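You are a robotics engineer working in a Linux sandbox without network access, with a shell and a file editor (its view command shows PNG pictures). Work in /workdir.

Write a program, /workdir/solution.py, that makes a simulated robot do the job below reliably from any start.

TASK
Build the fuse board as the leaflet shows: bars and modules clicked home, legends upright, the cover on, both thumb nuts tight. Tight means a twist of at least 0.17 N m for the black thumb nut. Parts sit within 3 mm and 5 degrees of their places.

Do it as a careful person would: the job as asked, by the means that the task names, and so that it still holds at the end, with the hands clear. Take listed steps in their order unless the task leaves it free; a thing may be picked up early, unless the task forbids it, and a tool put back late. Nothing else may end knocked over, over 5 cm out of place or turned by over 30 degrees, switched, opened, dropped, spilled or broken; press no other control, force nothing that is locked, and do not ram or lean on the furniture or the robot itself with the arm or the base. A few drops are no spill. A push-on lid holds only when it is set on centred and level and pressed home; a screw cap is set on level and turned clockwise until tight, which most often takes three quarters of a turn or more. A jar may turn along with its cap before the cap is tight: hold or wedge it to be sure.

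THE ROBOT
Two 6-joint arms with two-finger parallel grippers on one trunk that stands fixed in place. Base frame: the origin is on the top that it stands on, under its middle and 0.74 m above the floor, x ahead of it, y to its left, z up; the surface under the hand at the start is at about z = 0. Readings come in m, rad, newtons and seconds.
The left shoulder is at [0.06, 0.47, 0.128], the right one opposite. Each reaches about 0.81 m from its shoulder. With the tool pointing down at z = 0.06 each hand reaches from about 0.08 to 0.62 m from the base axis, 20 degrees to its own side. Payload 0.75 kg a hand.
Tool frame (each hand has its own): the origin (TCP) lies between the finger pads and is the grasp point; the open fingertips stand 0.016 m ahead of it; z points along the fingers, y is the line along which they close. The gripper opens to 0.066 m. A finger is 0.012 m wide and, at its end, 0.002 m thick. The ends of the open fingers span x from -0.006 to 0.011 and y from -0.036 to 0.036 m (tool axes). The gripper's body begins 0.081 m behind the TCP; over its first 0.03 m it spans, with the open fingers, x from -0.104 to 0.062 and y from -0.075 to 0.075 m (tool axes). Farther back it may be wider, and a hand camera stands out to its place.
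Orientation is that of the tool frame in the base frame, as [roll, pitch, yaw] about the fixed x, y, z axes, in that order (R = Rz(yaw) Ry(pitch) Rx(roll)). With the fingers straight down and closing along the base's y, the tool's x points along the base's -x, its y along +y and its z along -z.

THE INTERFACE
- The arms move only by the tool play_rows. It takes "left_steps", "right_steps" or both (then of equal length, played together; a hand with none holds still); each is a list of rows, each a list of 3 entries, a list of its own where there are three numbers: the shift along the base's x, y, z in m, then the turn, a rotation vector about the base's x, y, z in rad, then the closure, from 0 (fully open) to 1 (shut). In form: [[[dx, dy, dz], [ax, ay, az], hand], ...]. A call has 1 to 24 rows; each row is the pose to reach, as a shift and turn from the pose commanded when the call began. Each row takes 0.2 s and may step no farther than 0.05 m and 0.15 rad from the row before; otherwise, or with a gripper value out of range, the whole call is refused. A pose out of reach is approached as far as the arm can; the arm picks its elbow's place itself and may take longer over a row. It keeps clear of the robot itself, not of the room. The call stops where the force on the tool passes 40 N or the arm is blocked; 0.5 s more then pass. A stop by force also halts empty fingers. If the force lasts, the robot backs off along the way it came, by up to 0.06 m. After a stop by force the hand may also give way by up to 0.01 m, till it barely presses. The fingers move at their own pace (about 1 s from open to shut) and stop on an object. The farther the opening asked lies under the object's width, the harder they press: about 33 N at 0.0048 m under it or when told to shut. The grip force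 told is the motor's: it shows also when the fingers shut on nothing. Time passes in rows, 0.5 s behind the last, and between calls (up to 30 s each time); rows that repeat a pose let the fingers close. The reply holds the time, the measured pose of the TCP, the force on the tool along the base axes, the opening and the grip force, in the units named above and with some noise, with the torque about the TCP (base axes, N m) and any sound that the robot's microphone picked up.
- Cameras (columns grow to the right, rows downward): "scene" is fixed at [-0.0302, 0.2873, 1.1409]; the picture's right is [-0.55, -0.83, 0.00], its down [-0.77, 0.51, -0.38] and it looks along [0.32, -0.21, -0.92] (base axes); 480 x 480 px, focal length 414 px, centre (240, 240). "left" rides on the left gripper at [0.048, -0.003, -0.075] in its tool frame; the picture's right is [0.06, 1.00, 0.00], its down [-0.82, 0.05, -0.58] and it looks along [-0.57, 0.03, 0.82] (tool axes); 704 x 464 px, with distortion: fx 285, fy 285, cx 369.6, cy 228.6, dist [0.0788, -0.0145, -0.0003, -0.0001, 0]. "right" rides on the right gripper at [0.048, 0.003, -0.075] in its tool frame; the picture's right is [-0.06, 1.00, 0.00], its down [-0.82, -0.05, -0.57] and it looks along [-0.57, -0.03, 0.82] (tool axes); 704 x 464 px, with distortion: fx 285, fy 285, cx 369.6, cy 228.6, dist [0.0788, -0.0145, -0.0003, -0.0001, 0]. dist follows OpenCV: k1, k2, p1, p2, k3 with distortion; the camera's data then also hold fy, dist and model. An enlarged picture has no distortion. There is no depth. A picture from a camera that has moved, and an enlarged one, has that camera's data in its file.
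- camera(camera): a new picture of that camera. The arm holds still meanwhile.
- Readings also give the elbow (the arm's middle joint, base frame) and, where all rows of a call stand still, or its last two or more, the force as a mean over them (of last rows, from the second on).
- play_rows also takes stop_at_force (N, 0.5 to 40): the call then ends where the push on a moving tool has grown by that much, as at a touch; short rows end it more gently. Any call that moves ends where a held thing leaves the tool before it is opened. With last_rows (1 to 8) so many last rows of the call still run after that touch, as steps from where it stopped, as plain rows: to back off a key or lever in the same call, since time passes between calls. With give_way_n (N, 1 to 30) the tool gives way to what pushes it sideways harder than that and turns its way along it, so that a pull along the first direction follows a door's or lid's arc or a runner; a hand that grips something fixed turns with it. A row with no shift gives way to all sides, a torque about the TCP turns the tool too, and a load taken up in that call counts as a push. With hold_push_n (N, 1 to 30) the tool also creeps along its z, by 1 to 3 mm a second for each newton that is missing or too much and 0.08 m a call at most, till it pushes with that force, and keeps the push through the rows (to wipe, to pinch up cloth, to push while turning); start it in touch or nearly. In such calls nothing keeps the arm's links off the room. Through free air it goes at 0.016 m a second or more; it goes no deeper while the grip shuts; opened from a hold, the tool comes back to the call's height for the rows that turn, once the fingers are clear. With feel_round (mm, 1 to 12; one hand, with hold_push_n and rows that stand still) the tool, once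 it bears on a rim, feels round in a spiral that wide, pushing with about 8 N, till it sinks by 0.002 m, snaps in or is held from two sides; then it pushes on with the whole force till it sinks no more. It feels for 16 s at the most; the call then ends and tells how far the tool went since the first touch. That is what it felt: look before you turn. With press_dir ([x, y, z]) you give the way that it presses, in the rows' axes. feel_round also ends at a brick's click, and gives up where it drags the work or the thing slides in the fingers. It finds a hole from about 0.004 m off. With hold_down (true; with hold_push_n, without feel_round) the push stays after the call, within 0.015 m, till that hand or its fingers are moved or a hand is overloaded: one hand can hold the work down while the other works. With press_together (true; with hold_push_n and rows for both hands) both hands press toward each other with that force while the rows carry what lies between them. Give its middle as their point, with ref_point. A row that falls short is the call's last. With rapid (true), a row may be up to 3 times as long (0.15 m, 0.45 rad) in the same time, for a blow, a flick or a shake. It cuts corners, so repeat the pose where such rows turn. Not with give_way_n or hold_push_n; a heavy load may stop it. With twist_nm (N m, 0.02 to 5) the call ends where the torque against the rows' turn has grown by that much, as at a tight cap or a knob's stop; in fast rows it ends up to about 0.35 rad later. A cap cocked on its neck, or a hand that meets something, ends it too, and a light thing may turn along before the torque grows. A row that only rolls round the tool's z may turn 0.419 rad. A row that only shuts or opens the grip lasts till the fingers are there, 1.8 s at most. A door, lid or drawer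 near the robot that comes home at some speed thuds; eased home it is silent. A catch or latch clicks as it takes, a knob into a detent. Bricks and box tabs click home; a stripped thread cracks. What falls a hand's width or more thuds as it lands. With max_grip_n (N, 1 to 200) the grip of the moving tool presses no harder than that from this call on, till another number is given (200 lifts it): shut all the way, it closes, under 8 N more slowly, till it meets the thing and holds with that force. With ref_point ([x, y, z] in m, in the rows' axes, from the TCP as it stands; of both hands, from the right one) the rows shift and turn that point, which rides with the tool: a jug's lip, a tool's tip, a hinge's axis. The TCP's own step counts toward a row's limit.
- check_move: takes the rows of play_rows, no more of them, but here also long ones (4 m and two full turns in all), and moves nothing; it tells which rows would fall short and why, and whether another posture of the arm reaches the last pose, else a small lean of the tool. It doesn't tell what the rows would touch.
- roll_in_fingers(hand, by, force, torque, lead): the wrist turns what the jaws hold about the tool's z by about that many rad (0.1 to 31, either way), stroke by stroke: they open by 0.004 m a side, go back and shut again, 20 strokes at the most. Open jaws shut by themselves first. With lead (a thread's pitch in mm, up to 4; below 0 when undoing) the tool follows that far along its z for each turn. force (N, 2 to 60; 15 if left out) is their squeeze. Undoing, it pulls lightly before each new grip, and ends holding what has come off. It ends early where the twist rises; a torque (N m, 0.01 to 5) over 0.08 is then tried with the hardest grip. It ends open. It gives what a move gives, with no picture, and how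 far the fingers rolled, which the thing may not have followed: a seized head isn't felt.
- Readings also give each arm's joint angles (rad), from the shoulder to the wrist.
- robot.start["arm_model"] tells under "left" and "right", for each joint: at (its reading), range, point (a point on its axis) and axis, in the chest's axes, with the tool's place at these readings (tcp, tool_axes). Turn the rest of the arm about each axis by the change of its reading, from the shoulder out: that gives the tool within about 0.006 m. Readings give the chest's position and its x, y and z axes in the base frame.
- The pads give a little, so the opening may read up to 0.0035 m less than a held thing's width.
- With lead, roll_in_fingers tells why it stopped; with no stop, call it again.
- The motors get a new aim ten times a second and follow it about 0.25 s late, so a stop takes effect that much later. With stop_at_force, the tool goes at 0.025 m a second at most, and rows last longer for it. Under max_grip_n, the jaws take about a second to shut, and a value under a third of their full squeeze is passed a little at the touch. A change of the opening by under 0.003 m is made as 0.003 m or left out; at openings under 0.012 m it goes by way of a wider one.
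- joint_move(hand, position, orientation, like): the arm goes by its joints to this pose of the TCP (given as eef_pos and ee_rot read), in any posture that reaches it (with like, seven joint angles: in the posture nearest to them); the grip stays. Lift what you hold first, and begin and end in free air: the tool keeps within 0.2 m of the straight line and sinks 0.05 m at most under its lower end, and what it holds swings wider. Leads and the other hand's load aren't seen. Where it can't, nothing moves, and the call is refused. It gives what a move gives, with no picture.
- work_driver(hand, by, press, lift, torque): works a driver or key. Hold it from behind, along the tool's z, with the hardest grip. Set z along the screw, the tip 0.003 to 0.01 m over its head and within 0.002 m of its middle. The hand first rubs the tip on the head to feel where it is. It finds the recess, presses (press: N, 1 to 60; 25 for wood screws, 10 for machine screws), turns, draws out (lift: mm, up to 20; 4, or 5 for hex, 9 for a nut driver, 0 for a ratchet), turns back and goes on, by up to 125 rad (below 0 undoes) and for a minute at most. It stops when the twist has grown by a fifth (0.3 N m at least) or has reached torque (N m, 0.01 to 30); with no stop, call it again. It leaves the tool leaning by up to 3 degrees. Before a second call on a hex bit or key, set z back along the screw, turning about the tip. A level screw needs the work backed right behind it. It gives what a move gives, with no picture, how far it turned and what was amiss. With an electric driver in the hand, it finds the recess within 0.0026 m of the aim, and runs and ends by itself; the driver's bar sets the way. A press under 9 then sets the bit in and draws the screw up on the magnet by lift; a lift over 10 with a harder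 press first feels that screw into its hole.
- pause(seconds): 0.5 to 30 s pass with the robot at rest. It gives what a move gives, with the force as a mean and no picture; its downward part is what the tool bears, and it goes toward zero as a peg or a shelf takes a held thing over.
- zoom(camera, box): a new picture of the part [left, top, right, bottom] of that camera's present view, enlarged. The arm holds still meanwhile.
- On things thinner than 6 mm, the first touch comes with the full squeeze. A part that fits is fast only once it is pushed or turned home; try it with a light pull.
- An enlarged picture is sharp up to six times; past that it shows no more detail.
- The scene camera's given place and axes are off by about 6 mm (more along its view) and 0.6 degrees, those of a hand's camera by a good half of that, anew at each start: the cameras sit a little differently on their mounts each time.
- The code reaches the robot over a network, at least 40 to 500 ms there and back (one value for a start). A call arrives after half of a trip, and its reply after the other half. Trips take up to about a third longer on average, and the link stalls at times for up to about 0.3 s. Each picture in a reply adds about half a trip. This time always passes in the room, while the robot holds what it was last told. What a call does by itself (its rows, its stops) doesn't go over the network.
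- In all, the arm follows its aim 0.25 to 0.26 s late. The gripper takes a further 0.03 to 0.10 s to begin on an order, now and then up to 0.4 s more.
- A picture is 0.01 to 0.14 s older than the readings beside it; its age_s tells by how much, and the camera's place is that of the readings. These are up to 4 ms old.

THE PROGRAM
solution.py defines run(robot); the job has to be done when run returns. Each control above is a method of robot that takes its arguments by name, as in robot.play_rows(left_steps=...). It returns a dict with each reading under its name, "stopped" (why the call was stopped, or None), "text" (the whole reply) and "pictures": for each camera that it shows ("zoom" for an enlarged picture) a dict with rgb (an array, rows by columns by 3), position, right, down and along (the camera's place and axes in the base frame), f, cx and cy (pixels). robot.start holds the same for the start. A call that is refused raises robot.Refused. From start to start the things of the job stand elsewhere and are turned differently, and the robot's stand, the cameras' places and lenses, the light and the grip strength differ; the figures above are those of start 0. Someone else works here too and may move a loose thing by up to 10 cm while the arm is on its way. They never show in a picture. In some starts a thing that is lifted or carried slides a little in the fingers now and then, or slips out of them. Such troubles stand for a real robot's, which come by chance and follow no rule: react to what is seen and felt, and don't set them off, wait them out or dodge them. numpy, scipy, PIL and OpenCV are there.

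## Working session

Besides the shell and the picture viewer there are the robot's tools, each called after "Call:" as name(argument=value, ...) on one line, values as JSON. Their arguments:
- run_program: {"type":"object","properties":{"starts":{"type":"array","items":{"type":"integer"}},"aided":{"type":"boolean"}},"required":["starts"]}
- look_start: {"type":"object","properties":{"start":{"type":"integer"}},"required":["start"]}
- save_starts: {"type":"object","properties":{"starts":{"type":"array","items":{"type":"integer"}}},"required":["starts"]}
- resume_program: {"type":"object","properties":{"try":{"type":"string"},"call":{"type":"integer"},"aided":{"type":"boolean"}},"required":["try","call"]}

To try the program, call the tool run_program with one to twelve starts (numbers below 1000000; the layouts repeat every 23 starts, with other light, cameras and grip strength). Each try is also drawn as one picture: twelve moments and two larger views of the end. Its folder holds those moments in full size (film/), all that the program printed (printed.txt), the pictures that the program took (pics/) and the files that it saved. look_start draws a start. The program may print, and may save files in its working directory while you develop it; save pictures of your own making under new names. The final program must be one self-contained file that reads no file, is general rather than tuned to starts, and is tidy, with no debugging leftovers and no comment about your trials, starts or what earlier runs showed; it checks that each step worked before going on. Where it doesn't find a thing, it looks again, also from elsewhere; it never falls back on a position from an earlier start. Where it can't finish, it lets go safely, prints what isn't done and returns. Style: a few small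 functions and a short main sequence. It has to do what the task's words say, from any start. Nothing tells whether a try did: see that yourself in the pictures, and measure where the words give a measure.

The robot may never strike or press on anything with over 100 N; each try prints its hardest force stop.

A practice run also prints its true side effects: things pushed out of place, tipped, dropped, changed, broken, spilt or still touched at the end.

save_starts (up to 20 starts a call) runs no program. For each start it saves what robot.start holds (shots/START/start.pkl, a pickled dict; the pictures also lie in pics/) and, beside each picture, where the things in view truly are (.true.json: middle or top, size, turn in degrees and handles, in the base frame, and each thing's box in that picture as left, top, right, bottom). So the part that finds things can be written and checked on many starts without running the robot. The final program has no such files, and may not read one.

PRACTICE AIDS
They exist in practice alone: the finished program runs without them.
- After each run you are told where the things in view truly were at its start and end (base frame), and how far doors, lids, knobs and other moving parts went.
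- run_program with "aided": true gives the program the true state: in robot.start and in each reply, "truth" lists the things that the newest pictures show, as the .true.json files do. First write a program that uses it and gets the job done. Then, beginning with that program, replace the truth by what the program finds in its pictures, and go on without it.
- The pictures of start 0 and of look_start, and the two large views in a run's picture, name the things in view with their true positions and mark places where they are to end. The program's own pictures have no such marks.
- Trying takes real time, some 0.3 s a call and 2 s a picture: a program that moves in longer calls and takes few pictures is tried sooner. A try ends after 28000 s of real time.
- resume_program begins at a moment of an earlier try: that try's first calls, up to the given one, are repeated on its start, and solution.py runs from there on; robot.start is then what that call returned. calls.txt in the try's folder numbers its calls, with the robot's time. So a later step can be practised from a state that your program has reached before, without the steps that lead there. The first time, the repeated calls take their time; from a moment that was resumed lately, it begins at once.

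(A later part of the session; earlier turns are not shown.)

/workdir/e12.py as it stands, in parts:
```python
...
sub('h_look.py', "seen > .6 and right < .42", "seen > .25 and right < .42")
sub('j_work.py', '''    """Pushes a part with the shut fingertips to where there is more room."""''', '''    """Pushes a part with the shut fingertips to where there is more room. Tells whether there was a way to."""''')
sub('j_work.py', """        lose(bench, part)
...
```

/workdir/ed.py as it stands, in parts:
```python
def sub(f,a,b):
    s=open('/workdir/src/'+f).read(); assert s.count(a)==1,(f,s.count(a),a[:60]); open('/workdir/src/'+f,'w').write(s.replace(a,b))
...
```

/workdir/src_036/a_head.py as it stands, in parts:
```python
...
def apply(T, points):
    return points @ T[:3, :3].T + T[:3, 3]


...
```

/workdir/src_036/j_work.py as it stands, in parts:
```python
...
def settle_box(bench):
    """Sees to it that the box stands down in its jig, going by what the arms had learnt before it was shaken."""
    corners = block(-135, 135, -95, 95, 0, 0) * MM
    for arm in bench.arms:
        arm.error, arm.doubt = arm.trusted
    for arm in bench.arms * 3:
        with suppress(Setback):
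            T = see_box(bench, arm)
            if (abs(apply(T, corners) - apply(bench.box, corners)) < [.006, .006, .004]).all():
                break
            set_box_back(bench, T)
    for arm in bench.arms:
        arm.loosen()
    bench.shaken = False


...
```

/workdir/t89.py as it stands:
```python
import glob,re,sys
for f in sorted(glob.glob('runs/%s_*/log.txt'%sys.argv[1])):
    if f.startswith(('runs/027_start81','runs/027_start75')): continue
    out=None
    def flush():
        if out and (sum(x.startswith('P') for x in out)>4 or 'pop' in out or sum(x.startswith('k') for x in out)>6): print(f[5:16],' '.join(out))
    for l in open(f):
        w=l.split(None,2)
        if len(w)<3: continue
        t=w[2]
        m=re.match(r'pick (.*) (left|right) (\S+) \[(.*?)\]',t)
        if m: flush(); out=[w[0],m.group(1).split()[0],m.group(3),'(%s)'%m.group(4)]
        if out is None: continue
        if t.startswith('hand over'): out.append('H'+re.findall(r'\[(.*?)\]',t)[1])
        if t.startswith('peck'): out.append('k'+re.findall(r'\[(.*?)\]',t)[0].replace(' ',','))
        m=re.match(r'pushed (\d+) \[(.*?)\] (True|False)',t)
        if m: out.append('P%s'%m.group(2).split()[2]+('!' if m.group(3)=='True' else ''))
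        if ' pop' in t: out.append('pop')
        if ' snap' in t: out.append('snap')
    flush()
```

Call:
run_program(starts=[95,97,100,102,103,105,106,110,111,112])

```text
start 95: the program ran to its end; ended at 1790 s after 843 calls; force stops 1, the hardest at 40 N; side effects: none; picture: runs/036_start95/film.png
truly, at the start (base frame, m): slide-in grommet middle [0.434, 0.456, 0.021], turned -74.0 degrees; slide-in grommet middle [0.509, 0.509, 0.006], turned 27.0 degrees; slide-in grommet middle [0.444, 0.318, 0.021], turned -36.0 degrees; slide-in grommet middle [0.426, 0.257, 0.021], turned -76.0 degrees; orange busbar middle [0.517, -0.344, 0.021], turned -118.0 degrees; fuse board cover middle [0.305, 0.345, 0.033], turned -90.0 degrees; blue neutral bar middle [0.461, 0.123, 0.016], turned 149.0 degrees; green earth bar middle [0.43, -0.02, 0.016], turned 89.0 degrees; red main switch middle [0.151, 0.049, 0.023], turned 180.0 degrees; white trip switch middle [0.349, -0.141, 0.027], turned 113.0 degrees; black breaker middle [0.37, -0.318, 0.047], turned -90.0 degrees; purple breaker middle [0.245, -0.22, 0.047], turned -90.0 degrees; purple breaker middle [0.37, -0.367, 0.047], turned -90.0 degrees; yellow breaker middle [0.245, -0.318, 0.047], turned -90.0 degrees; blue breaker middle [0.37, -0.269, 0.047], turned -90.0 degrees; blue breaker middle [0.245, -0.367, 0.047], turned -90.0 degrees
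truly, at the end (base frame, m): slide-in grommet middle [0.397, 0.131, 0.026], turned -90.0 degrees; slide-in grommet middle [0.399, 0.01, 0.026], turned 91.0 degrees; slide-in grommet middle [0.398, 0.071, 0.026], turned -90.0 degrees; slide-in grommet middle [0.399, -0.05, 0.026], turned 90.0 degrees; orange busbar middle [0.262, 0.039, 0.025], turned -89.0 degrees; fuse board cover middle [0.305, 0.038, 0.063], turned -90.0 degrees; blue neutral bar middle [0.365, 0.098, 0.025], turned 90.0 degrees; green earth bar middle [0.366, -0.018, 0.025], turned 90.0 degrees; red main switch middle [0.305, 0.129, 0.058], turned -90.0 degrees; white trip switch middle [0.304, 0.093, 0.058], turned -90.0 degrees; black breaker middle [0.305, 0.066, 0.058], turned -90.0 degrees; purple breaker middle [0.305, 0.048, 0.058], turned -90.0 degrees; purple breaker middle [0.305, 0.03, 0.058], turned -90.0 degrees; yellow breaker middle [0.305, 0.012, 0.058], turned -90.0 degrees; blue breaker middle [0.306, -0.006, 0.058], turned -90.0 degrees; blue breaker middle [0.305, -0.024, 0.058], turned -90.0 degrees
++++++++++++++++++++ 3609

start 97: the program ran to its end; ended at 1905 s after 855 calls; force stops 0; side effects: none; picture: runs/036_start97/film.png
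truly, at the start (base frame, m): slide-in grommet middle [0.538, 0.311, 0.006], turned 115.0 degrees; slide-in grommet middle [0.507, 0.455, 0.021], turned 15.0 degrees; slide-in grommet middle [0.315, 0.203, 0.021], turned 3.0 degrees; slide-in grommet middle [0.475, 0.247, 0.021], turned -90.0 degrees; orange busbar middle [0.471, -0.286, 0.021], turned 106.0 degrees; fuse board cover middle [0.297, 0.381, 0.033], turned 96.0 degrees; blue neutral bar middle [0.459, 0.085, 0.016], turned -128.0 degrees; green earth bar middle [0.452, -0.047, 0.016], turned -52.0 degrees; red main switch middle [0.146, -0.152, 0.022], turned 175.0 degrees; white trip switch middle [0.37, -0.155, 0.047], turned -90.0 degrees; black breaker middle [0.37, -0.318, 0.047], turned -90.0 degrees; purple breaker middle [0.245, -0.22, 0.047], turned -90.0 degrees; purple breaker middle [0.37, -0.367, 0.047], turned -90.0 degrees; yellow breaker middle [0.245, -0.318, 0.047], turned -90.0 degrees; blue breaker middle [0.37, -0.269, 0.047], turned -90.0 degrees; blue breaker middle [0.245, -0.367, 0.047], turned -90.0 degrees
truly, at the end (base frame, m): slide-in grommet middle [0.398, -0.049, 0.026], turned 90.0 degrees; slide-in grommet middle [0.398, 0.012, 0.026], turned -90.0 degrees; orange busbar middle [0.262, 0.041, 0.025], turned -90.0 degrees; fuse board cover middle [0.305, 0.042, 0.063], turned -90.0 degrees; blue neutral bar middle [0.366, 0.099, 0.025], turned -90.0 degrees; green earth bar middle [0.366, -0.017, 0.025], turned -89.0 degrees; red main switch middle [0.305, 0.131, 0.058], turned -90.0 degrees; white trip switch middle [0.305, 0.095, 0.058], turned -90.0 degrees; black breaker middle [0.304, 0.068, 0.058], turned -90.0 degrees; purple breaker middle [0.305,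 0.05, 0.058], turned -90.0 degrees; purple breaker middle [0.305, 0.032, 0.058], turned -90.0 degrees; yellow breaker middle [0.305, 0.014, 0.058], turned -90.0 degrees; blue breaker middle [0.305, -0.004, 0.058], turned -90.0 degrees; blue breaker middle [0.305, -0.022, 0.058], turned -90.0 degrees; green breaker middle [0.305, -0.04, 0.058], turned -90.0 degrees; grey blank module middle [0.306, -0.058, 0.054], turned -90.0 degrees
++++++++++++++++++++ 3555

start 100: the program ran to its end; ended at 2142 s after 866 calls; force stops 1, the hardest at 41 N; side effects: none; picture: runs/036_start100/film.png
truly, at the start (base frame, m): slide-in grommet middle [0.509, 0.463, 0.006], turned 157.0 degrees; slide-in grommet middle [0.447, 0.243, 0.021], turned 105.0 degrees; slide-in grommet middle [0.503, 0.238, 0.021], turned -83.0 degrees; slide-in grommet middle [0.475, 0.197, 0.021], turned -90.0 degrees; orange busbar middle [0.468, -0.382, 0.021], turned 99.0 degrees; fuse board cover middle [0.309, 0.365, 0.033], turned -94.0 degrees; blue neutral bar middle [0.442, 0.072, 0.016], turned 105.0 degrees; green earth bar middle [0.469, -0.079, 0.016], turned 116.0 degrees; red main switch middle [0.164, -0.193, 0.024], turned 180.0 degrees; white trip switch middle [0.424, -0.222, 0.027], turned -101.0 degrees; black breaker middle [0.37, -0.368, 0.047], turned -90.0 degrees; purple breaker middle [0.245, -0.27, 0.047], turned -90.0 degrees; purple breaker middle [0.37, -0.417, 0.047], turned -90.0 degrees; yellow breaker middle [0.245, -0.368, 0.047], turned -90.0 degrees; blue breaker middle [0.37, -0.319, 0.047], turned -90.0 degrees; blue breaker middle [0.245, -0.417, 0.047], turned -90.0 degrees
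truly, at the end (base frame, m): slide-in grommet middle [0.4, -0.039, 0.026], turned -90.0 degrees; fuse board cover middle [0.306, -0.007, 0.063], turned -90.0 degrees; blue neutral bar middle [0.367, 0.05, 0.025], turned 90.0 degrees; green earth bar middle [0.367, -0.066, 0.025], turned 90.0 degrees; red main switch middle [0.306, 0.081, 0.058], turned -90.0 degrees; white trip switch middle [0.306, 0.045, 0.058], turned -90.0 degrees; black breaker middle [0.306, 0.019, 0.058], turned -90.0 degrees; purple breaker middle [0.306, 0.001, 0.058], turned -90.0 degrees; purple breaker middle [0.306, -0.017, 0.058], turned -90.0 degrees; yellow breaker middle [0.306, -0.035, 0.058], turned -90.0 degrees; blue breaker middle [0.306, -0.053, 0.058], turned -90.0 degrees; blue breaker middle [0.306, -0.071, 0.058], turned -90.0 degrees; green breaker middle [0.306, -0.089, 0.058], turned -90.0 degrees; grey blank module middle [0.307, -0.107, 0.054], turned -90.0 degrees; black thumb nut middle [0.236, 0.104, 0.081], turned -93.0 degrees; black thumb nut middle [0.236, -0.12, 0.081], turned -90.0 degrees
++++++++++++++++++++ 4236

start 102: the program ran to its end; ended at 1899 s after 811 calls; force stops 0; side effects: none; picture: runs/036_start102/film.png
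truly, at the start (base frame, m): slide-in grommet middle [0.486, 0.409, 0.021], turned -2.0 degrees; slide-in grommet middle [0.529, 0.3, 0.006], turned -84.0 degrees; slide-in grommet middle [0.423, 0.355, 0.021], turned -81.0 degrees; slide-in grommet middle [0.436, 0.236, 0.021], turned -25.0 degrees; orange busbar middle [0.501, -0.301, 0.021], turned 44.0 degrees; fuse board cover middle [0.305, 0.345, 0.033], turned -90.0 degrees; blue neutral bar middle [0.48, 0.101, 0.021], turned -90.0 degrees; green earth bar middle [0.48, -0.021, 0.021], turned -90.0 degrees; red main switch middle [0.221, -0.151, 0.027], turned -176.0 degrees; white trip switch middle [0.394, -0.173, 0.027], turned -91.0 degrees; black breaker middle [0.37, -0.318, 0.047], turned -90.0 degrees; purple breaker middle [0.245, -0.22, 0.047], turned -90.0 degrees; purple breaker middle [0.37, -0.367, 0.047], turned -90.0 degrees; yellow breaker middle [0.245, -0.318, 0.047], turned -90.0 degrees; blue breaker middle [0.37, -0.269, 0.047], turned -90.0 degrees; blue breaker middle [0.245, -0.367, 0.047], turned -90.0 degrees
truly, at the end (base frame, m): slide-in grommet middle [0.398, 0.071, 0.026], turned 90.0 degrees; orange busbar middle [0.261, 0.042, 0.025], turned -90.0 degrees; fuse board cover middle [0.304, 0.043, 0.063], turned -90.0 degrees; blue neutral bar middle [0.365, 0.1, 0.025], turned 90.0 degrees; green earth bar middle [0.365, -0.016, 0.025], turned -90.0 degrees; red main switch middle [0.304, 0.132, 0.058], turned -90.0 degrees; white trip switch middle [0.304, 0.096, 0.058], turned -90.0 degrees; black breaker middle [0.304, 0.069, 0.058], turned -90.0 degrees; purple breaker middle [0.304, 0.051, 0.058], turned -90.0 degrees; purple breaker middle [0.304, 0.033,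 0.058], turned -90.0 degrees; yellow breaker middle [0.304, 0.015, 0.058], turned -90.0 degrees; blue breaker middle [0.304, -0.003, 0.058], turned -90.0 degrees; blue breaker middle [0.304, -0.021, 0.058], turned -90.0 degrees; green breaker middle [0.304, -0.039, 0.058], turned -90.0 degrees; grey blank module middle [0.304, -0.057, 0.054], turned -90.0 degrees; black thumb nut middle [0.234, 0.154, 0.081], turned -116.0 degrees
++++++++++++++++++++ 3767

start 103: the program ran to its end; ended at 1803 s after 819 calls; force stops 0; side effects: none; picture: runs/036_start103/film.png
truly, at the start (base frame, m): slide-in grommet middle [0.513, 0.414, 0.021], turned -108.0 degrees; slide-in grommet middle [0.533, 0.313, 0.006], turned -102.0 degrees; slide-in grommet middle [0.441, 0.511, 0.006], turned -175.0 degrees; slide-in grommet middle [0.412, 0.243, 0.021], turned 82.0 degrees; orange busbar middle [0.494, -0.349, 0.021], turned 119.0 degrees; fuse board cover middle [0.297, 0.425, 0.033], turned 100.0 degrees; blue neutral bar middle [0.457, 0.067, 0.016], turned 9.0 degrees; green earth bar middle [0.474, -0.049, 0.016], turned 96.0 degrees; red main switch middle [0.187, -0.167, 0.027], turned 162.0 degrees; white trip switch middle [0.37, -0.155, 0.047], turned -90.0 degrees; black breaker middle [0.37, -0.318, 0.047], turned -90.0 degrees; purple breaker middle [0.245, -0.22, 0.047], turned -90.0 degrees; purple breaker middle [0.37, -0.367, 0.047], turned -90.0 degrees; yellow breaker middle [0.245, -0.318, 0.047], turned -90.0 degrees; blue breaker middle [0.37, -0.269, 0.047], turned -90.0 degrees; blue breaker middle [0.245, -0.367, 0.047], turned -90.0 degrees
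truly, at the end (base frame, m): slide-in grommet middle [0.399, 0.011, 0.026], turned 91.0 degrees; slide-in grommet middle [0.398, 0.072, 0.026], turned -89.0 degrees; slide-in grommet middle [0.4, -0.048, 0.026], turned 91.0 degrees; orange busbar middle [0.263, 0.04, 0.025], turned -89.0 degrees; fuse board cover middle [0.305, 0.04, 0.063], turned -90.0 degrees; blue neutral bar middle [0.366, 0.099, 0.025], turned -89.0 degrees; green earth bar middle [0.367, -0.017, 0.025], turned 91.0 degrees; red main switch middle [0.304, 0.131, 0.058], turned -89.0 degrees; white trip switch middle [0.305, 0.095, 0.058], turned -89.0 degrees; black breaker middle [0.305, 0.068, 0.058], turned -89.0 degrees; purple breaker middle [0.305, 0.05, 0.058], turned -89.0 degrees; purple breaker middle [0.305, 0.032, 0.058], turned -89.0 degrees; yellow breaker middle [0.305, 0.014, 0.058], turned -89.0 degrees; blue breaker middle [0.306, -0.004, 0.058], turned -89.0 degrees; blue breaker middle [0.306, -0.022, 0.058], turned -89.0 degrees; green breaker middle [0.306, -0.04, 0.058], turned -89.0 degrees
++++++++++++++++++++ 3427

start 105: the program ran to its end; ended at 1481 s after 686 calls; force stops 0; side effects: none; picture: runs/036_start105/film.png
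truly, at the start (base frame, m): slide-in grommet middle [0.435, 0.395, 0.021], turned 147.0 degrees; slide-in grommet middle [0.432, 0.442, 0.021], turned -9.0 degrees; slide-in grommet middle [0.522, 0.34, 0.019], turned 149.0 degrees; slide-in grommet middle [0.448, 0.231, 0.021], turned 23.0 degrees; orange busbar middle [0.402, -0.413, 0.021], turned 174.0 degrees; fuse board cover middle [0.305, 0.345, 0.033], turned -90.0 degrees; blue neutral bar middle [0.485, 0.046, 0.016], turned 73.0 degrees; green earth bar middle [0.432, 0.013, 0.016], turned -95.0 degrees; red main switch middle [0.245, -0.155, 0.047], turned -90.0 degrees; white trip switch middle [0.37, -0.155, 0.047], turned -90.0 degrees; black breaker middle [0.37, -0.318, 0.047], turned -90.0 degrees; purple breaker middle [0.245, -0.22, 0.047], turned -90.0 degrees; purple breaker middle [0.37, -0.367, 0.047], turned -90.0 degrees; yellow breaker middle [0.245, -0.318, 0.047], turned -90.0 degrees; blue breaker middle [0.37, -0.269, 0.047], turned -90.0 degrees; blue breaker middle [0.245, -0.367, 0.047], turned -90.0 degrees
truly, at the end (base frame, m): slide-in grommet middle [0.399, 0.012, 0.026], turned 90.0 degrees; slide-in grommet middle [0.4, -0.049, 0.026], turned -90.0 degrees; fuse board cover middle [0.306, 0.04, 0.063], turned -89.0 degrees; blue neutral bar middle [0.366, 0.099, 0.025], turned 90.0 degrees; green earth bar middle [0.367, -0.017, 0.025], turned -89.0 degrees; red main switch middle [0.305, 0.13, 0.058], turned -89.0 degrees; white trip switch middle [0.305, 0.094, 0.058], turned -90.0 degrees; black breaker middle [0.305, 0.068, 0.058], turned -89.0 degrees; purple breaker middle [0.305, 0.05, 0.058], turned -89.0 degrees; purple breaker middle [0.306, 0.032,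 0.058], turned -89.0 degrees; yellow breaker middle [0.306, 0.014, 0.058], turned -89.0 degrees; blue breaker middle [0.306, -0.004, 0.058], turned -89.0 degrees; blue breaker middle [0.306, -0.022, 0.058], turned -89.0 degrees; green breaker middle [0.306, -0.04, 0.058], turned -89.0 degrees; grey blank module middle [0.306, -0.058, 0.054], turned -89.0 degrees; black thumb nut middle [0.234, 0.152, 0.081], turned -122.0 degrees
++++++++++++++++++++ 3166

start 106: the program ran to its end; ended at 1591 s after 737 calls; force stops 2, the hardest at 45 N; side effects: none; picture: runs/036_start106/film.png
truly, at the start (base frame, m): slide-in grommet middle [0.51, 0.446, 0.021], turned -163.0 degrees; slide-in grommet middle [0.447, 0.298, 0.021], turned 100.0 degrees; slide-in grommet middle [0.427, 0.413, 0.021], turned -98.0 degrees; slide-in grommet middle [0.475, 0.247, 0.021], turned -90.0 degrees; orange busbar middle [0.515, -0.288, 0.021], turned 119.0 degrees; fuse board cover middle [0.281, 0.411, 0.033], turned -84.0 degrees; blue neutral bar middle [0.462, 0.159, 0.016], turned -91.0 degrees; green earth bar middle [0.436, 0.047, 0.016], turned 117.0 degrees; red main switch middle [0.156, -0.058, 0.024], turned -180.0 degrees; white trip switch middle [0.37, -0.155, 0.047], turned -90.0 degrees; black breaker middle [0.37, -0.318, 0.047], turned -90.0 degrees; purple breaker middle [0.245, -0.22, 0.047], turned -90.0 degrees; purple breaker middle [0.37, -0.367, 0.047], turned -90.0 degrees; yellow breaker middle [0.245, -0.318, 0.047], turned -90.0 degrees; blue breaker middle [0.37, -0.269, 0.047], turned -90.0 degrees; blue breaker middle [0.245, -0.367, 0.047], turned -90.0 degrees
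truly, at the end (base frame, m): slide-in grommet middle [0.399, 0.012, 0.026], turned 90.0 degrees; slide-in grommet middle [0.399, 0.072, 0.026], turned -90.0 degrees; fuse board cover middle [0.305, 0.042, 0.063], turned -90.0 degrees; blue neutral bar middle [0.366, 0.1, 0.025], turned 90.0 degrees; green earth bar middle [0.366, -0.016, 0.025], turned 91.0 degrees; red main switch middle [0.305, 0.131, 0.058], turned -89.0 degrees; white trip switch middle [0.305, 0.095, 0.058], turned -90.0 degrees; black breaker middle [0.305, 0.068, 0.058], turned -90.0 degrees; purple breaker middle [0.305, 0.051, 0.058], turned -90.0 degrees; purple breaker middle [0.305, 0.033, 0.058], turned -90.0 degrees; yellow breaker middle [0.305, 0.014, 0.058], turned -90.0 degrees; blue breaker middle [0.306, -0.004, 0.058], turned -90.0 degrees; blue breaker middle [0.305, -0.022, 0.058], turned -90.0 degrees; green breaker middle [0.306, -0.039, 0.058], turned -90.0 degrees; grey blank module middle [0.306, -0.057, 0.054], turned -90.0 degrees; black thumb nut middle [0.235, 0.153, 0.081], turned -50.0 degrees
++++++++++++++++++++ 3491

start 110: the program ran to its end; ended at 1735 s after 717 calls; force stops 0; side effects: none; picture: runs/036_start110/film.png
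truly, at the start (base frame, m): slide-in grommet middle [0.427, 0.499, 0.019], turned 79.0 degrees; slide-in grommet middle [0.477, 0.36, 0.021], turned -6.0 degrees; slide-in grommet middle [0.434, 0.439, 0.021], turned -21.0 degrees; slide-in grommet middle [0.475, 0.247, 0.021], turned -90.0 degrees; orange busbar middle [0.519, -0.229, 0.021], turned -177.0 degrees; fuse board cover middle [0.305, 0.345, 0.033], turned -90.0 degrees; blue neutral bar middle [0.46, 0.137, 0.016], turned 159.0 degrees; green earth bar middle [0.464, 0.006, 0.016], turned -128.0 degrees; red main switch middle [0.202, -0.166, 0.027], turned -174.0 degrees; white trip switch middle [0.377, -0.15, 0.027], turned 136.0 degrees; black breaker middle [0.37, -0.318, 0.047], turned -90.0 degrees; purple breaker middle [0.245, -0.22, 0.047], turned -90.0 degrees; purple breaker middle [0.37, -0.367, 0.047], turned -90.0 degrees; yellow breaker middle [0.245, -0.318, 0.047], turned -90.0 degrees; blue breaker middle [0.37, -0.269, 0.047], turned -90.0 degrees; blue breaker middle [0.245, -0.367, 0.047], turned -90.0 degrees
truly, at the end (base frame, m): slide-in grommet middle [0.399, 0.011, 0.026], turned 91.0 degrees; slide-in grommet middle [0.398, 0.072, 0.026], turned -90.0 degrees; orange busbar middle [0.262, 0.04, 0.025], turned -90.0 degrees; fuse board cover middle [0.304, 0.04, 0.063], turned -89.0 degrees; blue neutral bar middle [0.365, 0.099, 0.025], turned 90.0 degrees; green earth bar middle [0.366, -0.017, 0.025], turned -90.0 degrees; white trip switch middle [0.304, 0.094, 0.058], turned -89.0 degrees; black breaker middle [0.305, 0.067, 0.058], turned -90.0 degrees; purple breaker middle [0.304, 0.049, 0.058], turned -90.0 degrees; purple breaker middle [0.305, 0.031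, 0.058], turned -90.0 degrees; yellow breaker middle [0.305, 0.013, 0.058], turned -90.0 degrees; blue breaker middle [0.305, -0.005, 0.058], turned -90.0 degrees; blue breaker middle [0.305, -0.023, 0.058], turned -90.0 degrees; green breaker middle [0.305, -0.041, 0.058], turned -90.0 degrees; grey blank module middle [0.306, -0.059, 0.054], turned -90.0 degrees; black thumb nut middle [0.236, -0.072, 0.081], turned -11.0 degrees
++++++++++++++++++++ 3613

start 111: the program ran to its end; ended at 1731 s after 807 calls; force stops 1, the hardest at 40 N; side effects: none; picture: runs/036_start111/film.png
truly, at the start (base frame, m): slide-in grommet middle [0.536, 0.316, 0.006], turned -76.0 degrees; slide-in grommet middle [0.431, 0.362, 0.021], turned 153.0 degrees; slide-in grommet middle [0.432, 0.305, 0.021], turned -32.0 degrees; slide-in grommet middle [0.462, 0.223, 0.021], turned -7.0 degrees; orange busbar middle [0.517, -0.256, 0.021], turned -147.0 degrees; fuse board cover middle [0.305, 0.345, 0.033], turned -90.0 degrees; blue neutral bar middle [0.46, 0.12, 0.016], turned -16.0 degrees; green earth bar middle [0.444, -0.039, 0.016], turned 93.0 degrees; red main switch middle [0.146, -0.051, 0.018], turned 0.0 degrees; white trip switch middle [0.369, -0.141, 0.027], turned 2.0 degrees; black breaker middle [0.37, -0.318, 0.047], turned -90.0 degrees; purple breaker middle [0.245, -0.22, 0.047], turned -90.0 degrees; purple breaker middle [0.37, -0.367, 0.047], turned -90.0 degrees; yellow breaker middle [0.245, -0.318, 0.047], turned -90.0 degrees; blue breaker middle [0.37, -0.269, 0.047], turned -90.0 degrees; blue breaker middle [0.245, -0.367, 0.047], turned -90.0 degrees
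truly, at the end (base frame, m): slide-in grommet middle [0.397, 0.071, 0.026], turned -90.0 degrees; slide-in grommet middle [0.397, 0.131, 0.026], turned 90.0 degrees; slide-in grommet middle [0.397, 0.011, 0.026], turned 90.0 degrees; orange busbar middle [0.262, 0.041, 0.025], turned -90.0 degrees; fuse board cover middle [0.305, 0.042, 0.063], turned -90.0 degrees; blue neutral bar middle [0.365, 0.1, 0.025], turned -90.0 degrees; green earth bar middle [0.365, -0.016, 0.025], turned 90.0 degrees; red main switch middle [0.304, 0.131, 0.058], turned -90.0 degrees; white trip switch middle [0.304, 0.095, 0.058], turned -90.0 degrees; black breaker middle [0.304, 0.068, 0.058], turned -90.0 degrees; purple breaker middle [0.304, 0.05, 0.058], turned -90.0 degrees; purple breaker middle [0.304, 0.032, 0.058], turned -90.0 degrees; yellow breaker middle [0.304, 0.015, 0.058], turned -90.0 degrees; blue breaker middle [0.304, -0.004, 0.058], turned -90.0 degrees; blue breaker middle [0.304, -0.022, 0.058], turned -90.0 degrees; green breaker middle [0.304, -0.04, 0.058], turned -90.0 degrees
++++++++++++++++++++ 3321

start 112: the program ran to its end; ended at 1621 s after 785 calls; force stops 3, the hardest at 47 N; side effects: none; picture: runs/036_start112/film.png
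truly, at the start (base frame, m): slide-in grommet middle [0.534, 0.307, 0.011], turned 41.0 degrees; slide-in grommet middle [0.498, 0.368, 0.021], turned 121.0 degrees; slide-in grommet middle [0.437, 0.382, 0.021], turned 176.0 degrees; slide-in grommet middle [0.432, 0.259, 0.021], turned 99.0 degrees; orange busbar middle [0.504, -0.361, 0.021], turned -102.0 degrees; fuse board cover middle [0.305, 0.345, 0.033], turned -90.0 degrees; blue neutral bar middle [0.48, 0.101, 0.021], turned -90.0 degrees; green earth bar middle [0.439, 0.009, 0.016], turned 74.0 degrees; red main switch middle [0.162, -0.146, 0.023], turned -180.0 degrees; white trip switch middle [0.331, -0.141, 0.027], turned -113.0 degrees; black breaker middle [0.37, -0.318, 0.047], turned -90.0 degrees; purple breaker middle [0.245, -0.22, 0.047], turned -90.0 degrees; purple breaker middle [0.37, -0.367, 0.047], turned -90.0 degrees; yellow breaker middle [0.245, -0.318, 0.047], turned -90.0 degrees; blue breaker middle [0.37, -0.269, 0.047], turned -90.0 degrees; blue breaker middle [0.245, -0.367, 0.047], turned -90.0 degrees
truly, at the end (base frame, m): slide-in grommet middle [0.398, 0.011, 0.026], turned 90.0 degrees; slide-in grommet middle [0.398, 0.131, 0.026], turned 90.0 degrees; slide-in grommet middle [0.398, -0.049, 0.026], turned 89.0 degrees; fuse board cover middle [0.304, 0.04, 0.063], turned -90.0 degrees; blue neutral bar middle [0.365, 0.099, 0.025], turned -90.0 degrees; green earth bar middle [0.365, -0.017, 0.025], turned 90.0 degrees; red main switch middle [0.304, 0.131, 0.059], turned -90.0 degrees; white trip switch middle [0.304, 0.095, 0.058], turned -90.0 degrees; black breaker middle [0.304, 0.068, 0.058], turned -90.0 degrees; purple breaker middle [0.305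, 0.05, 0.058], turned -90.0 degrees; purple breaker middle [0.304, 0.032, 0.058], turned -90.0 degrees; yellow breaker middle [0.304, 0.014, 0.058], turned -90.0 degrees; blue breaker middle [0.304, -0.004, 0.058], turned -90.0 degrees; blue breaker middle [0.304, -0.022, 0.058], turned -90.0 degrees; green breaker middle [0.304, -0.04, 0.058], turned -90.0 degrees; grey blank module middle [0.305, -0.058, 0.054], turned -90.0 degrees
++++++++++++++++++++ 3458
```

```bash
cd /workdir; export OMP_NUM_THREADS=1; python t89.py 036 2>&1 | cut -c1-260 | tail -20; for d in runs/036_*; do echo "== $d"; grep -h "SETBACK\|FAILED\|pressed\|box back\|gone\| pop" $d/log.txt | cut -c1-130 | head -16; done
```

```text
036_start10 1047 black 10.0 (3.5 0.00 57.5) k2.0,0.29,5.8 k1.5,0.81,6.6 k0.60,0.31,6.7 P4.6 P4.3 P3.8 P4.0 k0.97,0.42,4.4 P3.9 P4.1 P3.5 snap P-0.32!
036_start10 508 red 30.0 (-7.0 0.00 60.0) k2.4,0.28,3.1 k2.9,0.21,2.7 k1.9,0.20,3.0 k2.3,1.1,3.8 k1.8,1.1,2.5 k2.7,0.63,3.0 k2.4,0.29,3.3 k2.3,0.35,2.8 k2.0,0.49,2.5 P2.1 P1.2 snap P-1.1!
036_start10 736 yellow 10.0 (3.5 0.00 57.5) k1.8,0.66,4.8 k2.0,0.49,4.3 k1.3,1.5,5.0 P5.7 P5.9 P4.8 P5.6 k1.3,2.1,5.1 k1.6,0.29,4.1 P3.8 snap P-0.09!
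036_start10 904 grey 50.0 (-3.5 0.00 60.0) k0.89,1.6,5.5 k0.84,2.8,5.2 k1.2,1.4,5.4 P5.7 P4.5 P4.1 P4.2 k0.59,2.0,5.2 k1.1,0.10,5.7 P4.4 snap P0.07!
036_start11 838 blue 0.00 (3.5 0.00 57.5) k1.4,1.2,3.0 k0.50,0.41,3.5 P3.9 P4.1 P3.5 P3.3 k1.7,2.3,4.4 k1.2,1.0,4.7 snap P1.1!
036_start11 656 black 20.0 (3.5 0.00 57.5) k0.45,1.9,5.2 k2.0,0.77,6.9 k1.0,2.5,5.7 k1.3,1.4,5.6 P6.4 P5.6 P5.7 P4.8 k0.40,0.69,6.0 P5.6 P5.1 snap P-0.34!
036_start11 736 purple 10.0 (3.5 0.00 57.5) k0.32,0.88,5.1 P8.3 P5.4 P2.5 P2.7 k0.92,1.8,4.9 k0.36,0.87,3.4 snap P0.31!
036_start95 428 blue 0.00 (28.0 4.0 12.0) H-12.0 0.00 15.0 k2.4,0.45,2.7 k2.0,1.1,4.0 k1.7,0.15,3.4 P3.5 P3.7 P4.6 P3.4 k0.61,0.86,5.4 P4.1 snap P3.0!
036_start95 1050 blue 0.00 (3.5 0.00 57.5) k0.44,1.2,5.6 P5.1 P4.1 P4.5 P4.3 k1.0,0.35,4.5 snap P0.18!
== runs/036_start100
  455 c134 SETBACK the grommet lies otherwise than it seemed
== runs/036_start102
  233 c74 SETBACK the grommet lies otherwise than it seemed
  553 c203 SETBACK the right arm fell short: stopped in row 4 (right hand): the held thing left the tool; the commanded pose is no
  836 c319 SETBACK the right arm fell short: stopped in row 5 (right hand): the held thing left the tool; the commanded pose is no
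== runs/036_start103
  130 c38 SETBACK the grommet lies otherwise than it seemed
  256 c95 SETBACK the grommet lies otherwise than it seemed
  550 c221 SETBACK the right arm fell short: stopped in row 5 (right hand): the held thing left the tool; the commanded pose is no
 1029 c451 SETBACK the right arm fell short: stopped in row 5 (right hand): the held thing left the tool; the commanded pose is no
== runs/036_start105
== runs/036_start106
== runs/036_start110
  913 c391 box back left [-133.5 60.0 26.0] 0.00 0.02 [-1.1 -2.1 1.8]
== runs/036_start111
  163 c55 SETBACK the grommet lies otherwise than it seemed
  633 c270 SETBACK the right arm fell short: stopped in row 5 (right hand): the held thing left the tool; the commanded pose is no
  819 c366 SETBACK the right arm fell short: stopped in row 5 (right hand): the held thing left the tool; the commanded pose is no
== runs/036_start112
  359 c146 SETBACK the hand has no room at the green earth bar
== runs/036_start95
  134 c38 SETBACK the grommet lies otherwise than it seemed
  373 c154 SETBACK the grommet is not where it was
== runs/036_start97
  160 c55 SETBACK the grommet lies otherwise than it seemed
  237 c84 SETBACK the grommet lies badly in the hand
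  297 c116 SETBACK the hand has no room at the grommet
  309 c121 SETBACK the hand has no room at the grommet
  319 c125 SETBACK the hand has no room at the grommet
  329 c129 SETBACK the grommet is not where it was
  558 c234 pressed 16 [-0.07 0.08 2.8 0.21 -0.05 0.09] False
  561 c236 pressed 24 [-0.41 -0.41 1.7 0.11 0.01 -0.02] True
  712 c313 SETBACK the right arm fell short: stopped in row 5 (right hand): the held thing left the tool; the commanded pose is no
  734 c325 gone purple breaker 0.02 1.0
 1178 c552 SETBACK the hand has no room at the thumb nut
```

```bash
cd /workdir && awk '/===== 7/{f=1} /===== 10/{f=0} f' runs/036_start112/log.txt | grep "=====\|peck\|pushed\|REPLY\|SETBACK\|pick\|force\| box " | cut -c1-170 | head -70
```

```text
  456 c192 ===== 7 red main switch 908
  456 c192 pick thumb nut right 10.0 [-3.4 -2.0 9.3] [0.15 0.09 -0.98] 0.04
  480 c205 pick red main switch right 40.6 [0.00 0.00 57.5] [-0.87 0.00 -0.50] 0.06
  511 c218 pick red main switch right 30.0 [7.0 0.00 60.0] [-0.50 0.00 -0.87] 0.06
  541 c230 peck [5.3 5.8 17.4] [5.5 4.8 17.4 2.3 -0.25 -0.72] [-0.90 -6.0 16.7]
  544 c233 peck [2.8 1.9 1.5] [1.8 2.7 1.5 0.51 -0.04 -0.21] [0.70 -1.3 10.4]
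  546 c234 force [-2.9 -5.2 17.1]
  547 c235 pushed 16 [2.1 3.4 2.3 0.63 0.01 -0.02] False
  550 c236 REPLY play_rows None snap 
  550 c236 force [2.2 0.40 28.4]
  551 c237 pushed 24 [1.7 3.0 2.1 0.53 0.12 -0.09] True
  554 c240 ===== 8 white trip switch 1083
  554 c240 pick white trip switch right 0.00 [0.00 0.00 62.5] [-1.0 0.00 -0.00] 0.06
  586 c253 pick white trip switch right 30.0 [0.00 0.00 57.5] [-0.87 0.00 -0.50] 0.06
  616 c266 pick white trip switch right 20.0 [7.0 0.00 57.5] [-0.34 0.00 -0.94] 0.06
  646 c278 peck [0.42 2.8 5.3] [2.8 0.40 5.3 0.86 0.08 -0.05] [0.70 -3.5 12.6]
  649 c281 peck [1.6 0.12 5.3] [-0.07 1.5 5.3 0.44 -0.12 0.20] [-1.8 -6.1 10.8]
  652 c284 REPLY play_rows None snap 
  652 c284 peck [1.3 1.1 0.93] [-1.1 1.3 0.93 0.08 0.07 -0.05] [-0.40 -1.6 10.2]
  656 c287 ===== 9 black breaker 1271
  656 c287 pick black breaker right 20.0 [3.5 0.00 57.5] [-0.34 0.00 -0.94] 0.06
  682 c298 peck [0.45 1.9 5.2] [1.9 -0.14 5.2 0.36 -0.04 0.41] [0.40 -3.5 13.3]
  685 c301 peck [2.0 0.77 6.9] [-0.73 1.7 6.9 0.47 0.05 0.35] [-1.1 -4.3 12.6]
  689 c304 peck [1.0 2.5 5.7] [2.4 0.98 5.7 0.85 -0.47 0.12] [0.90 -2.3 14.0]
  693 c308 peck [1.3 1.4 5.6] [1.3 -0.99 5.6 0.35 -0.12 0.45] [-0.40 -5.6 11.3]
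  696 c309 force [-1.7 -7.9 20.0]
  697 c310 pushed 16 [1.5 0.07 6.4 0.21 -0.03 0.29] False
  699 c311 force [1.7 -1.0 32.3]
  701 c313 pushed 24 [1.0 0.02 5.6 0.36 0.14 -0.13] False
  704 c314 force [2.6 -0.10 37.0]
  705 c316 pushed 31 [2.3 0.19 5.7 0.63 0.29 -0.17] False
  708 c317 REPLY play_rows stopped in row 8 (right hand): the force on the tool passed its limit at 47 N (the readings are from after the stop); the commanded pose is now
  708 c317 force [0.60 0.40 -0.60]
  709 c319 pushed 37 [2.1 0.15 4.8 0.43 0.38 -0.06] False
  713 c322 peck [0.40 0.69 6.0] [0.63 0.10 6.0 0.49 -0.41 0.43] [-1.7 -6.4 11.8]
  715 c323 force [-1.6 -3.5 20.4]
  716 c324 pushed 16 [0.40 1.4 5.6 0.58 -0.39 0.47] False
  719 c325 force [-0.40 -3.6 30.1]
  720 c326 pushed 24 [-0.62 0.79 5.1 0.34 -0.12 0.53] False
  722 c327 REPLY play_rows None snap 
  722 c327 force [-2.8 -7.0 29.9]
  723 c328 pushed 31 [-1.7 -0.29 -0.34 -0.17 0.22 0.63] True
```

```bash
cd /workdir && awk '$1>=820 && $1<=975' runs/036_start110/log.txt | grep -v " force \|#.* load\|above" | cut -c1-170 | tail -48
```

```text
  823 c341 peck [1.5 0.99 4.8] [0.99 -1.4 4.8 0.20 -0.28 -0.08] [4.4 7.1 3.5]
  827 c344 peck [1.6 0.34 3.0] [-0.32 -1.6 3.0 -0.20 -0.07 -0.03] [-0.40 -3.5 10.7]
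  830 c347 peck [1.2 0.86 3.2] [0.85 -1.1 3.2 0.23 0.03 -0.11] [-1.0 -0.50 12.9]
  833 c348 REPLY play_rows None snap 
  834 c349 pushed 16 [0.82 -0.17 -1.1 0.18 0.06 -0.22] True
  838 c352 ===== 13 blue breaker 1763
  838 c352 left [66.9 -262.9 -10.6]
  838 c352 pick blue breaker right 0.00 [3.5 0.00 57.5] [0.00 0.00 -1.0] 0.06
  846 c354 #110 part blue breaker 0.58 0.89 [-1.9 0.02 -1.7 -0.06 -0.02 -0.33]
  850 c356 #111 part blue breaker 0.59 0.85 [-0.04 0.10 -0.10 -0.14 -0.02 0.09]
  852 c357 at grasp [-0.32 -0.44 0.12 0.14 -0.09 0.05]
  854 c358 width 44.3 45.0
  859 c360 cal right 0.47 [-0.01 -0.50 -0.13 0.07 0.12 0.00]
  862 c361 cal right 0.42 [-1.3 0.43 -1.2 -0.15 0.44 0.24]
  866 c363 peck [1.4 1.2 3.0] [-1.1 -1.1 3.0 -0.17 -0.01 0.45] [-1.1 -3.7 12.2]
  869 c366 peck [0.50 0.41 3.5] [0.40 -0.44 3.5 0.09 0.11 0.08] [-0.80 -1.5 16.9]
  873 c368 pushed 16 [1.1 1.4 3.9 0.67 -0.01 0.18] False
  876 c370 pushed 24 [1.7 0.85 4.1 0.66 -0.19 -0.42] False
  881 c373 pushed 31 [1.5 0.90 3.5 0.69 -0.13 -0.43] False
  886 c376 pushed 37 [1.6 0.59 3.3 0.30 0.00 -0.43] False
  887 c377 cal right 0.40 [1.1 -0.87 0.40 -0.03 0.05 0.03]
  890 c379 peck [1.7 2.3 4.4] [2.3 -1.4 4.4 -0.01 -0.25 0.44] [-0.40 -3.5 17.1]
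  892 c381 cal right 0.40 [0.34 0.10 1.00 0.15 0.13 -0.01]
  896 c383 peck [1.2 1.0 4.7] [0.98 -0.90 4.7 0.13 -0.15 0.36] [-0.20 -1.9 18.0]
  898 c384 REPLY play_rows None snap 
  899 c385 pushed 16 [0.44 0.23 1.1 0.08 0.01 0.36] True
  904 c388 ===== 14 blue breaker 1957
  913 c391 #116 box 0.48 [-1.5 -2.3 -1.5 -2.3 1.4 1.4 2.5 2.5 -3.1 -1.5 -4.0 -2.4]
  913 c391 box back left [-133.5 60.0 26.0] 0.00 0.02 [-1.1 -2.1 1.8]
  921 c395 at grasp [1.4 -0.90 0.84 -0.16 -0.29 -0.04]
  924 c397 dragged [-0.59 1.8 -10.9 0.58 0.47 0.30] [4.6 -3.8 -17.9]
  925 c398 dragged [-0.86 2.1 -10.1 0.75 0.63 0.19] [1.6 -0.10 -16.8]
  927 c399 dragged [-1.3 1.3 -7.7 0.95 0.84 0.08] [-2.0 3.7 -14.9]
  928 c400 dragged [-0.04 1.3 -6.3 0.91 0.79 0.14] [-3.9 4.8 -14.9]
  930 c401 dragged [-0.65 1.8 1.4 0.60 0.85 0.03] [-1.7 2.1 12.3]
  942 c407 #117 box 0.46 [-0.07 -0.93 -0.08 -0.94 -0.43 -0.43 0.79 0.79 -1.7 -1.2 -0.76 -0.28]
  942 c407 left [-57.6 -343.8 -10.0]
  942 c407 pick blue breaker right 0.00 [3.5 0.00 57.5] [0.00 0.00 -1.0] 0.06
  947 c408 #118 part blue breaker 0.57 0.84 [-2.3 0.33 -3.3 -0.07 0.05 -0.30]
  951 c410 #119 part blue breaker 0.57 0.88 [-0.17 0.34 -0.77 -0.11 0.08 0.11]
  953 c411 at grasp [0.45 -0.21 -0.37 -0.07 0.05 -0.17]
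  955 c412 width 44.3 45.0
  960 c414 cal right 0.49 [0.71 -0.46 0.73 0.05 0.11 -0.17]
  964 c415 cal right 0.43 [-0.25 -0.33 -0.86 -0.05 0.35 0.05]
  967 c417 peck [1.3 0.93 2.0] [0.92 -1.2 2.0 0.15 -0.09 0.10] [-1.6 -0.80 11.0]
  971 c420 peck [0.93 0.27 2.0] [0.26 -0.85 2.0 0.13 -0.13 0.11] [0.50 -0.10 10.5]
  973 c421 REPLY play_rows None snap 
  974 c422 pushed 16 [-0.74 0.47 -1.5 -0.17 0.03 0.11] True
```

```bash
cd /workdir && awk '$1>=205 && $1<=375' runs/036_start97/log.txt | grep -v " cal \| force \|above\| box " | cut -c1-150 | head -60
```

```text
  211 c74 #34 part grommet 0.33 0.81 [1.3 -3.5 2.7 3.8 5.2 9.2]
  211 c74 #35 part grommet 0.30 0.90 [-0.40 -9.0 7.0 7.0 7.8 14.7]
  213 c75 #36 part grommet 0.22 0.69 [-1.0 0.36 -0.15 -2.1 -1.4 -0.22]
  213 c75 #37 part grommet 0.34 0.61 [-5.6 -3.8 6.0 -2.4 -1.7 -0.60]
  215 c76 at grasp [0.25 0.55 -0.63 0.34 0.24 -0.11]
  216 c77 width 10.9 12.0
  237 c84 #38 load grommet 0.23 [-0.74 0.09 0.67 0.27 -1.1 -0.27]
  237 c84 #39 load grommet 0.52 [5.2 -0.28 4.4 0.54 5.2 0.46]
  237 c84 SETBACK the grommet lies badly in the hand
  240 c87 set down [132.0 80.0 0.00] 24.8
  243 c88 #40 load grommet 0.57 [0.19 0.15 0.15 -0.36 0.56 -0.31]
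  246 c90 down [1.7 1.0 0.96 0.38 0.13 -0.45]
  259 c96 pick grommet left 0.00 [0.00 0.00 19.0] [0.00 0.00 -1.0] 0.03
  263 c97 #42 part grommet 0.42 0.86 [0.67 -1.0 -0.10 -0.30 -0.40 0.60]
  266 c99 #43 part grommet 0.43 0.83 [-0.54 0.19 -0.25 -0.09 -0.17 -0.11]
  269 c101 at grasp [0.02 -0.00 0.56 0.06 -0.10 -0.18]
  270 c102 width 10.4 12.0
  274 c104 #44 load grommet 0.46 [-1.6 -0.18 2.0 1.2 -1.5 -0.24]
  276 c105 #45 load grommet 0.46 [-0.11 -0.09 0.09 0.11 -0.36 0.17]
  280 c107 peck [0.40 0.66 -10.9] [-0.62 -0.39 -10.9 -0.08 -0.14 -0.16] [-1.0 2.9 3.3]
  284 c110 pushed 10 [-0.64 -0.48 -0.90 0.04 -0.03 -0.00]
  288 c113 #46 part grommet 0.37 0.88 [-0.14 0.48 0.99 -0.13 -0.53 -0.03]
  288 c113 #47 part grommet 0.29 0.82 [-0.20 1.2 4.7 -0.65 -0.30 -0.08]
  288 c113 left [-0.26 0.50 0.99]
  288 c113 left [-0.26 0.50 0.99]
  288 c113 ===== 2 grommet 562
  292 c114 #48 part grommet 0.48 0.80 [-0.16 1.1 0.30 -10.3 3.3 -2.2]
  292 c114 pick grommet left 15.7 [0.00 0.00 12.5] [0.00 -0.64 -0.77] 0.05
  297 c116 #49 part grommet 0.14 0.43 [-2.1 2.5 -0.23 4.3 -1.1 2.1]
  297 c116 #50 part grommet 0.22 0.34 [-1.5 -10.0 6.1 3.5 2.5 -1.9]
  297 c116 SETBACK the hand has no room at the grommet
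  304 c120 pick grommet left 10.5 [0.00 0.00 12.5] [0.00 -0.77 -0.64] 0.04
  309 c121 #52 part grommet 0.21 0.37 [-0.11 0.80 0.13 0.30 3.2 -0.88]
  309 c121 #53 part grommet 0.29 0.32 [1.8 -1.2 -6.4 19.3 1.0 -2.7]
  309 c121 SETBACK the hand has no room at the grommet
  315 c124 pick grommet left 12.7 [0.00 4.5 12.5] [0.00 -0.77 -0.64] 0.05
  319 c125 #55 part grommet 0.23 0.36 [-1.0 -0.26 -1.3 2.7 1.7 -0.88]
  319 c125 #56 part grommet 0.33 0.34 [1.4 -1.4 -3.6 18.5 1.9 -4.0]
  319 c125 SETBACK the hand has no room at the grommet
  329 c129 #58 part grommet 0.16 0.57 [-0.26 -2.2 1.4 2.6 -5.7 -0.01]
  329 c129 #59 part grommet 0.19 0.74 [-0.23 10.7 0.31 7.1 -5.6 0.18]
  329 c129 SETBACK the grommet is not where it was
  342 c135 => grommet [308.4 205.7 8.2] [-0.01 -0.02 1.00] 0.24 139.9 0.75
  342 c135 #63 search
  342 c135 pick grommet left 10.0 [0.00 0.00 19.0] [0.17 0.00 -0.98] 0.02
  350 c136 #64 part grommet 0.30 0.85 [0.30 -1.9 2.0 -0.42 -0.98 -7.7]
  350 c136 #65 part grommet 0.29 0.84 [-0.52 -2.0 1.3 -0.89 1.1 -7.5]
  354 c138 #66 part grommet 0.23 0.78 [-2.2 -0.35 2.7 -1.1 -1.4 -0.62]
  354 c138 #67 part grommet 0.24 0.78 [-2.7 -0.54 4.1 -1.3 -1.8 -0.85]
  356 c139 at grasp [0.13 -0.76 -0.01 -0.05 0.33 0.27]
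  357 c140 width 10.4 12.0
  363 c142 #68 load grommet 0.46 [-3.3 0.04 5.6 0.18 -0.84 0.16]
  365 c143 #69 load grommet 0.44 [-0.39 0.14 0.49 -0.22 -1.1 -0.22]
  365 c143 #70 load grommet 0.44 [-0.41 0.15 0.51 -0.24 -1.2 -0.23]
  368 c145 peck [0.90 0.01 -11.3] [0.01 -0.89 -11.3 -0.15 0.02 -0.02] [1.3 -2.7 2.7]
  373 c148 pushed 10 [-0.21 -0.70 -1.6 -0.12 -0.13 -0.14]
```

```bash
cd /workdir && cat > e13.py <<'EOF'
from ed import *
sub('j_work.py', """            if (abs(apply(T, corners) - apply(bench.box, corners)) < [.006, .006, .004]).all():
""", """            off = apply(T, corners) - apply(bench.box, corners)
            if abs(off).max() < .006 and off[:, 2].max() < .004:
""")
EOF
python e13.py; sed -n '/^def settle_box/,/^def move_aside/p' src/j_work.py; grep -h "REPLY roll_in" runs/036_*/log.txt runs/031_*/log.txt | sed 's/^ *[0-9]* c[0-9]* //' | cut -c1-330 | sed 's/[0-9]\+\.[0-9]\+/#/g;s/[0-9]\+ strokes/N strokes/' | sort | uniq -c | sort -rn | head; grep -h "REPLY roll_in" runs/036_start95/log.txt | cut -c1-400; OMP_NUM_THREADS=1 python t81.py 036 | tail -12; grep -h "crack" runs/03*/log.txt | head -3
```

```text
def settle_box(bench):
    """Sees to it that the box stands down in its jig, going by what the arms had learnt before it was shaken."""
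    corners = block(-135, 135, -95, 95, 0, 0) * MM
    for arm in bench.arms:
        arm.error, arm.doubt = arm.trusted
    for arm in bench.arms * 3:
        with suppress(Setback):
            T = see_box(bench, arm)
            off = apply(T, corners) - apply(bench.box, corners)
            if abs(off).max() < .006 and off[:, 2].max() < .004:
                break
            set_box_back(bench, T)
    for arm in bench.arms:
        arm.loosen()
    bench.shaken = False


def move_aside(planner, suits):
     39 REPLY roll_in_fingers None  fingers rolled: # | strokes: 6
     22 REPLY roll_in_fingers None  fingers rolled: # | strokes: 5
     19 REPLY roll_in_fingers None  fingers rolled: # | strokes: 7
     18 REPLY roll_in_fingers None  fingers rolled: # | strokes: 4
      9 REPLY roll_in_fingers the twist at the wrist rose to the torque asked for  fingers rolled: # | strokes: 4 | stopped: the twist at the wrist rose to the torque asked for
      6 REPLY roll_in_fingers the twist at the wrist rose to the torque asked for  fingers rolled: # | strokes: 7 | stopped: the twist at the wrist rose to the torque asked for
      6 REPLY roll_in_fingers the twist at the wrist rose to the torque asked for  fingers rolled: # | strokes: 6 | stopped: the twist at the wrist rose to the torque asked for
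      5 REPLY roll_in_fingers the twist at the wrist rose to the torque asked for  fingers rolled: # | strokes: 5 | stopped: the twist at the wrist rose to the torque asked for
      5 REPLY roll_in_fingers None  fingers rolled: # | strokes: 8
      4 REPLY roll_in_fingers the twist at the wrist rose to the torque asked for  fingers rolled: # | strokes: 9 | stopped: the twist at the wrist rose to the torque asked for
 1362 c605 REPLY roll_in_fingers None  fingers rolled: 15.184 | strokes: 6
 1443 c614 REPLY roll_in_fingers None  fingers rolled: 15.184 | strokes: 6
 1502 c623 REPLY roll_in_fingers the twist at the wrist rose to the torque asked for  fingers rolled: 7.54 | strokes: 5 | stopped: the twist at the wrist rose to the torque asked for
 1606 c647 REPLY roll_in_fingers None  fingers rolled: 11.537 | strokes: 7
 1684 c656 REPLY roll_in_fingers None  fingers rolled: 12.566 | strokes: 5
 1777 c665 REPLY roll_in_fingers the twist at the wrist rose to the torque asked for  fingers rolled: 14.835 | strokes: 7 | stopped: the twist at the wrist rose to the torque asked for
036_start100 38.0: 15(2.1) 18(0.35) 6T(-1.1) || 38.3: 9(4.3) 6(3.0) 9(1.4) 5(-0.11) 9T(-1.7)
036_start102 40.6: 18(2.3) 15(0.43) 7(-0.48) 2T(-0.16) || 38.1: 15(3.3) 9(2.0) 14T(-0.35)
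036_start103 38.1: 15(3.6) 12(1.8) 11T(0.20) || 38.1: 13(4.3) 16(1.8) 10T(0.45)
036_start105 37.9: 10(2.7) 15(0.63) 13T(-1.8) || 38.1: 19(3.1) 16(0.51) 4T(0.19)
036_start106 38.1: 12(4.6) 15(2.2) 10(0.71) 1T(0.44) || 38.3: 16(3.5) 16(1.1) 7T(-0.05)
036_start110 39.9: 15(3.1) 8(2.1) 8(0.84) 8T(0.08) || 38.3: 19(3.1) 9(1.7) 10T(0.00)
036_start111 38.1: 15(3.0) 15(1.3) 9T(-0.57) || 38.1: 8(4.3) 16(2.2) 15T(-0.25)
036_start112 37.9: 15(3.2) 15(-0.34) 8T(-1.5) || 38.1: 16(3.9) 10(2.1) 12T(0.23)
036_start95 37.9: 15(2.5) 15(0.16) 8T(-0.68) || 38.9: 12(4.4) 13(2.4) 15T(0.58)
036_start97 38.3: 12(2.3) 7(1.3) 8(-0.03) 11T(-1.2) || 37.9: 12(3.3) 12(1.2) 12(-1.0) 2T(-1.5)
```

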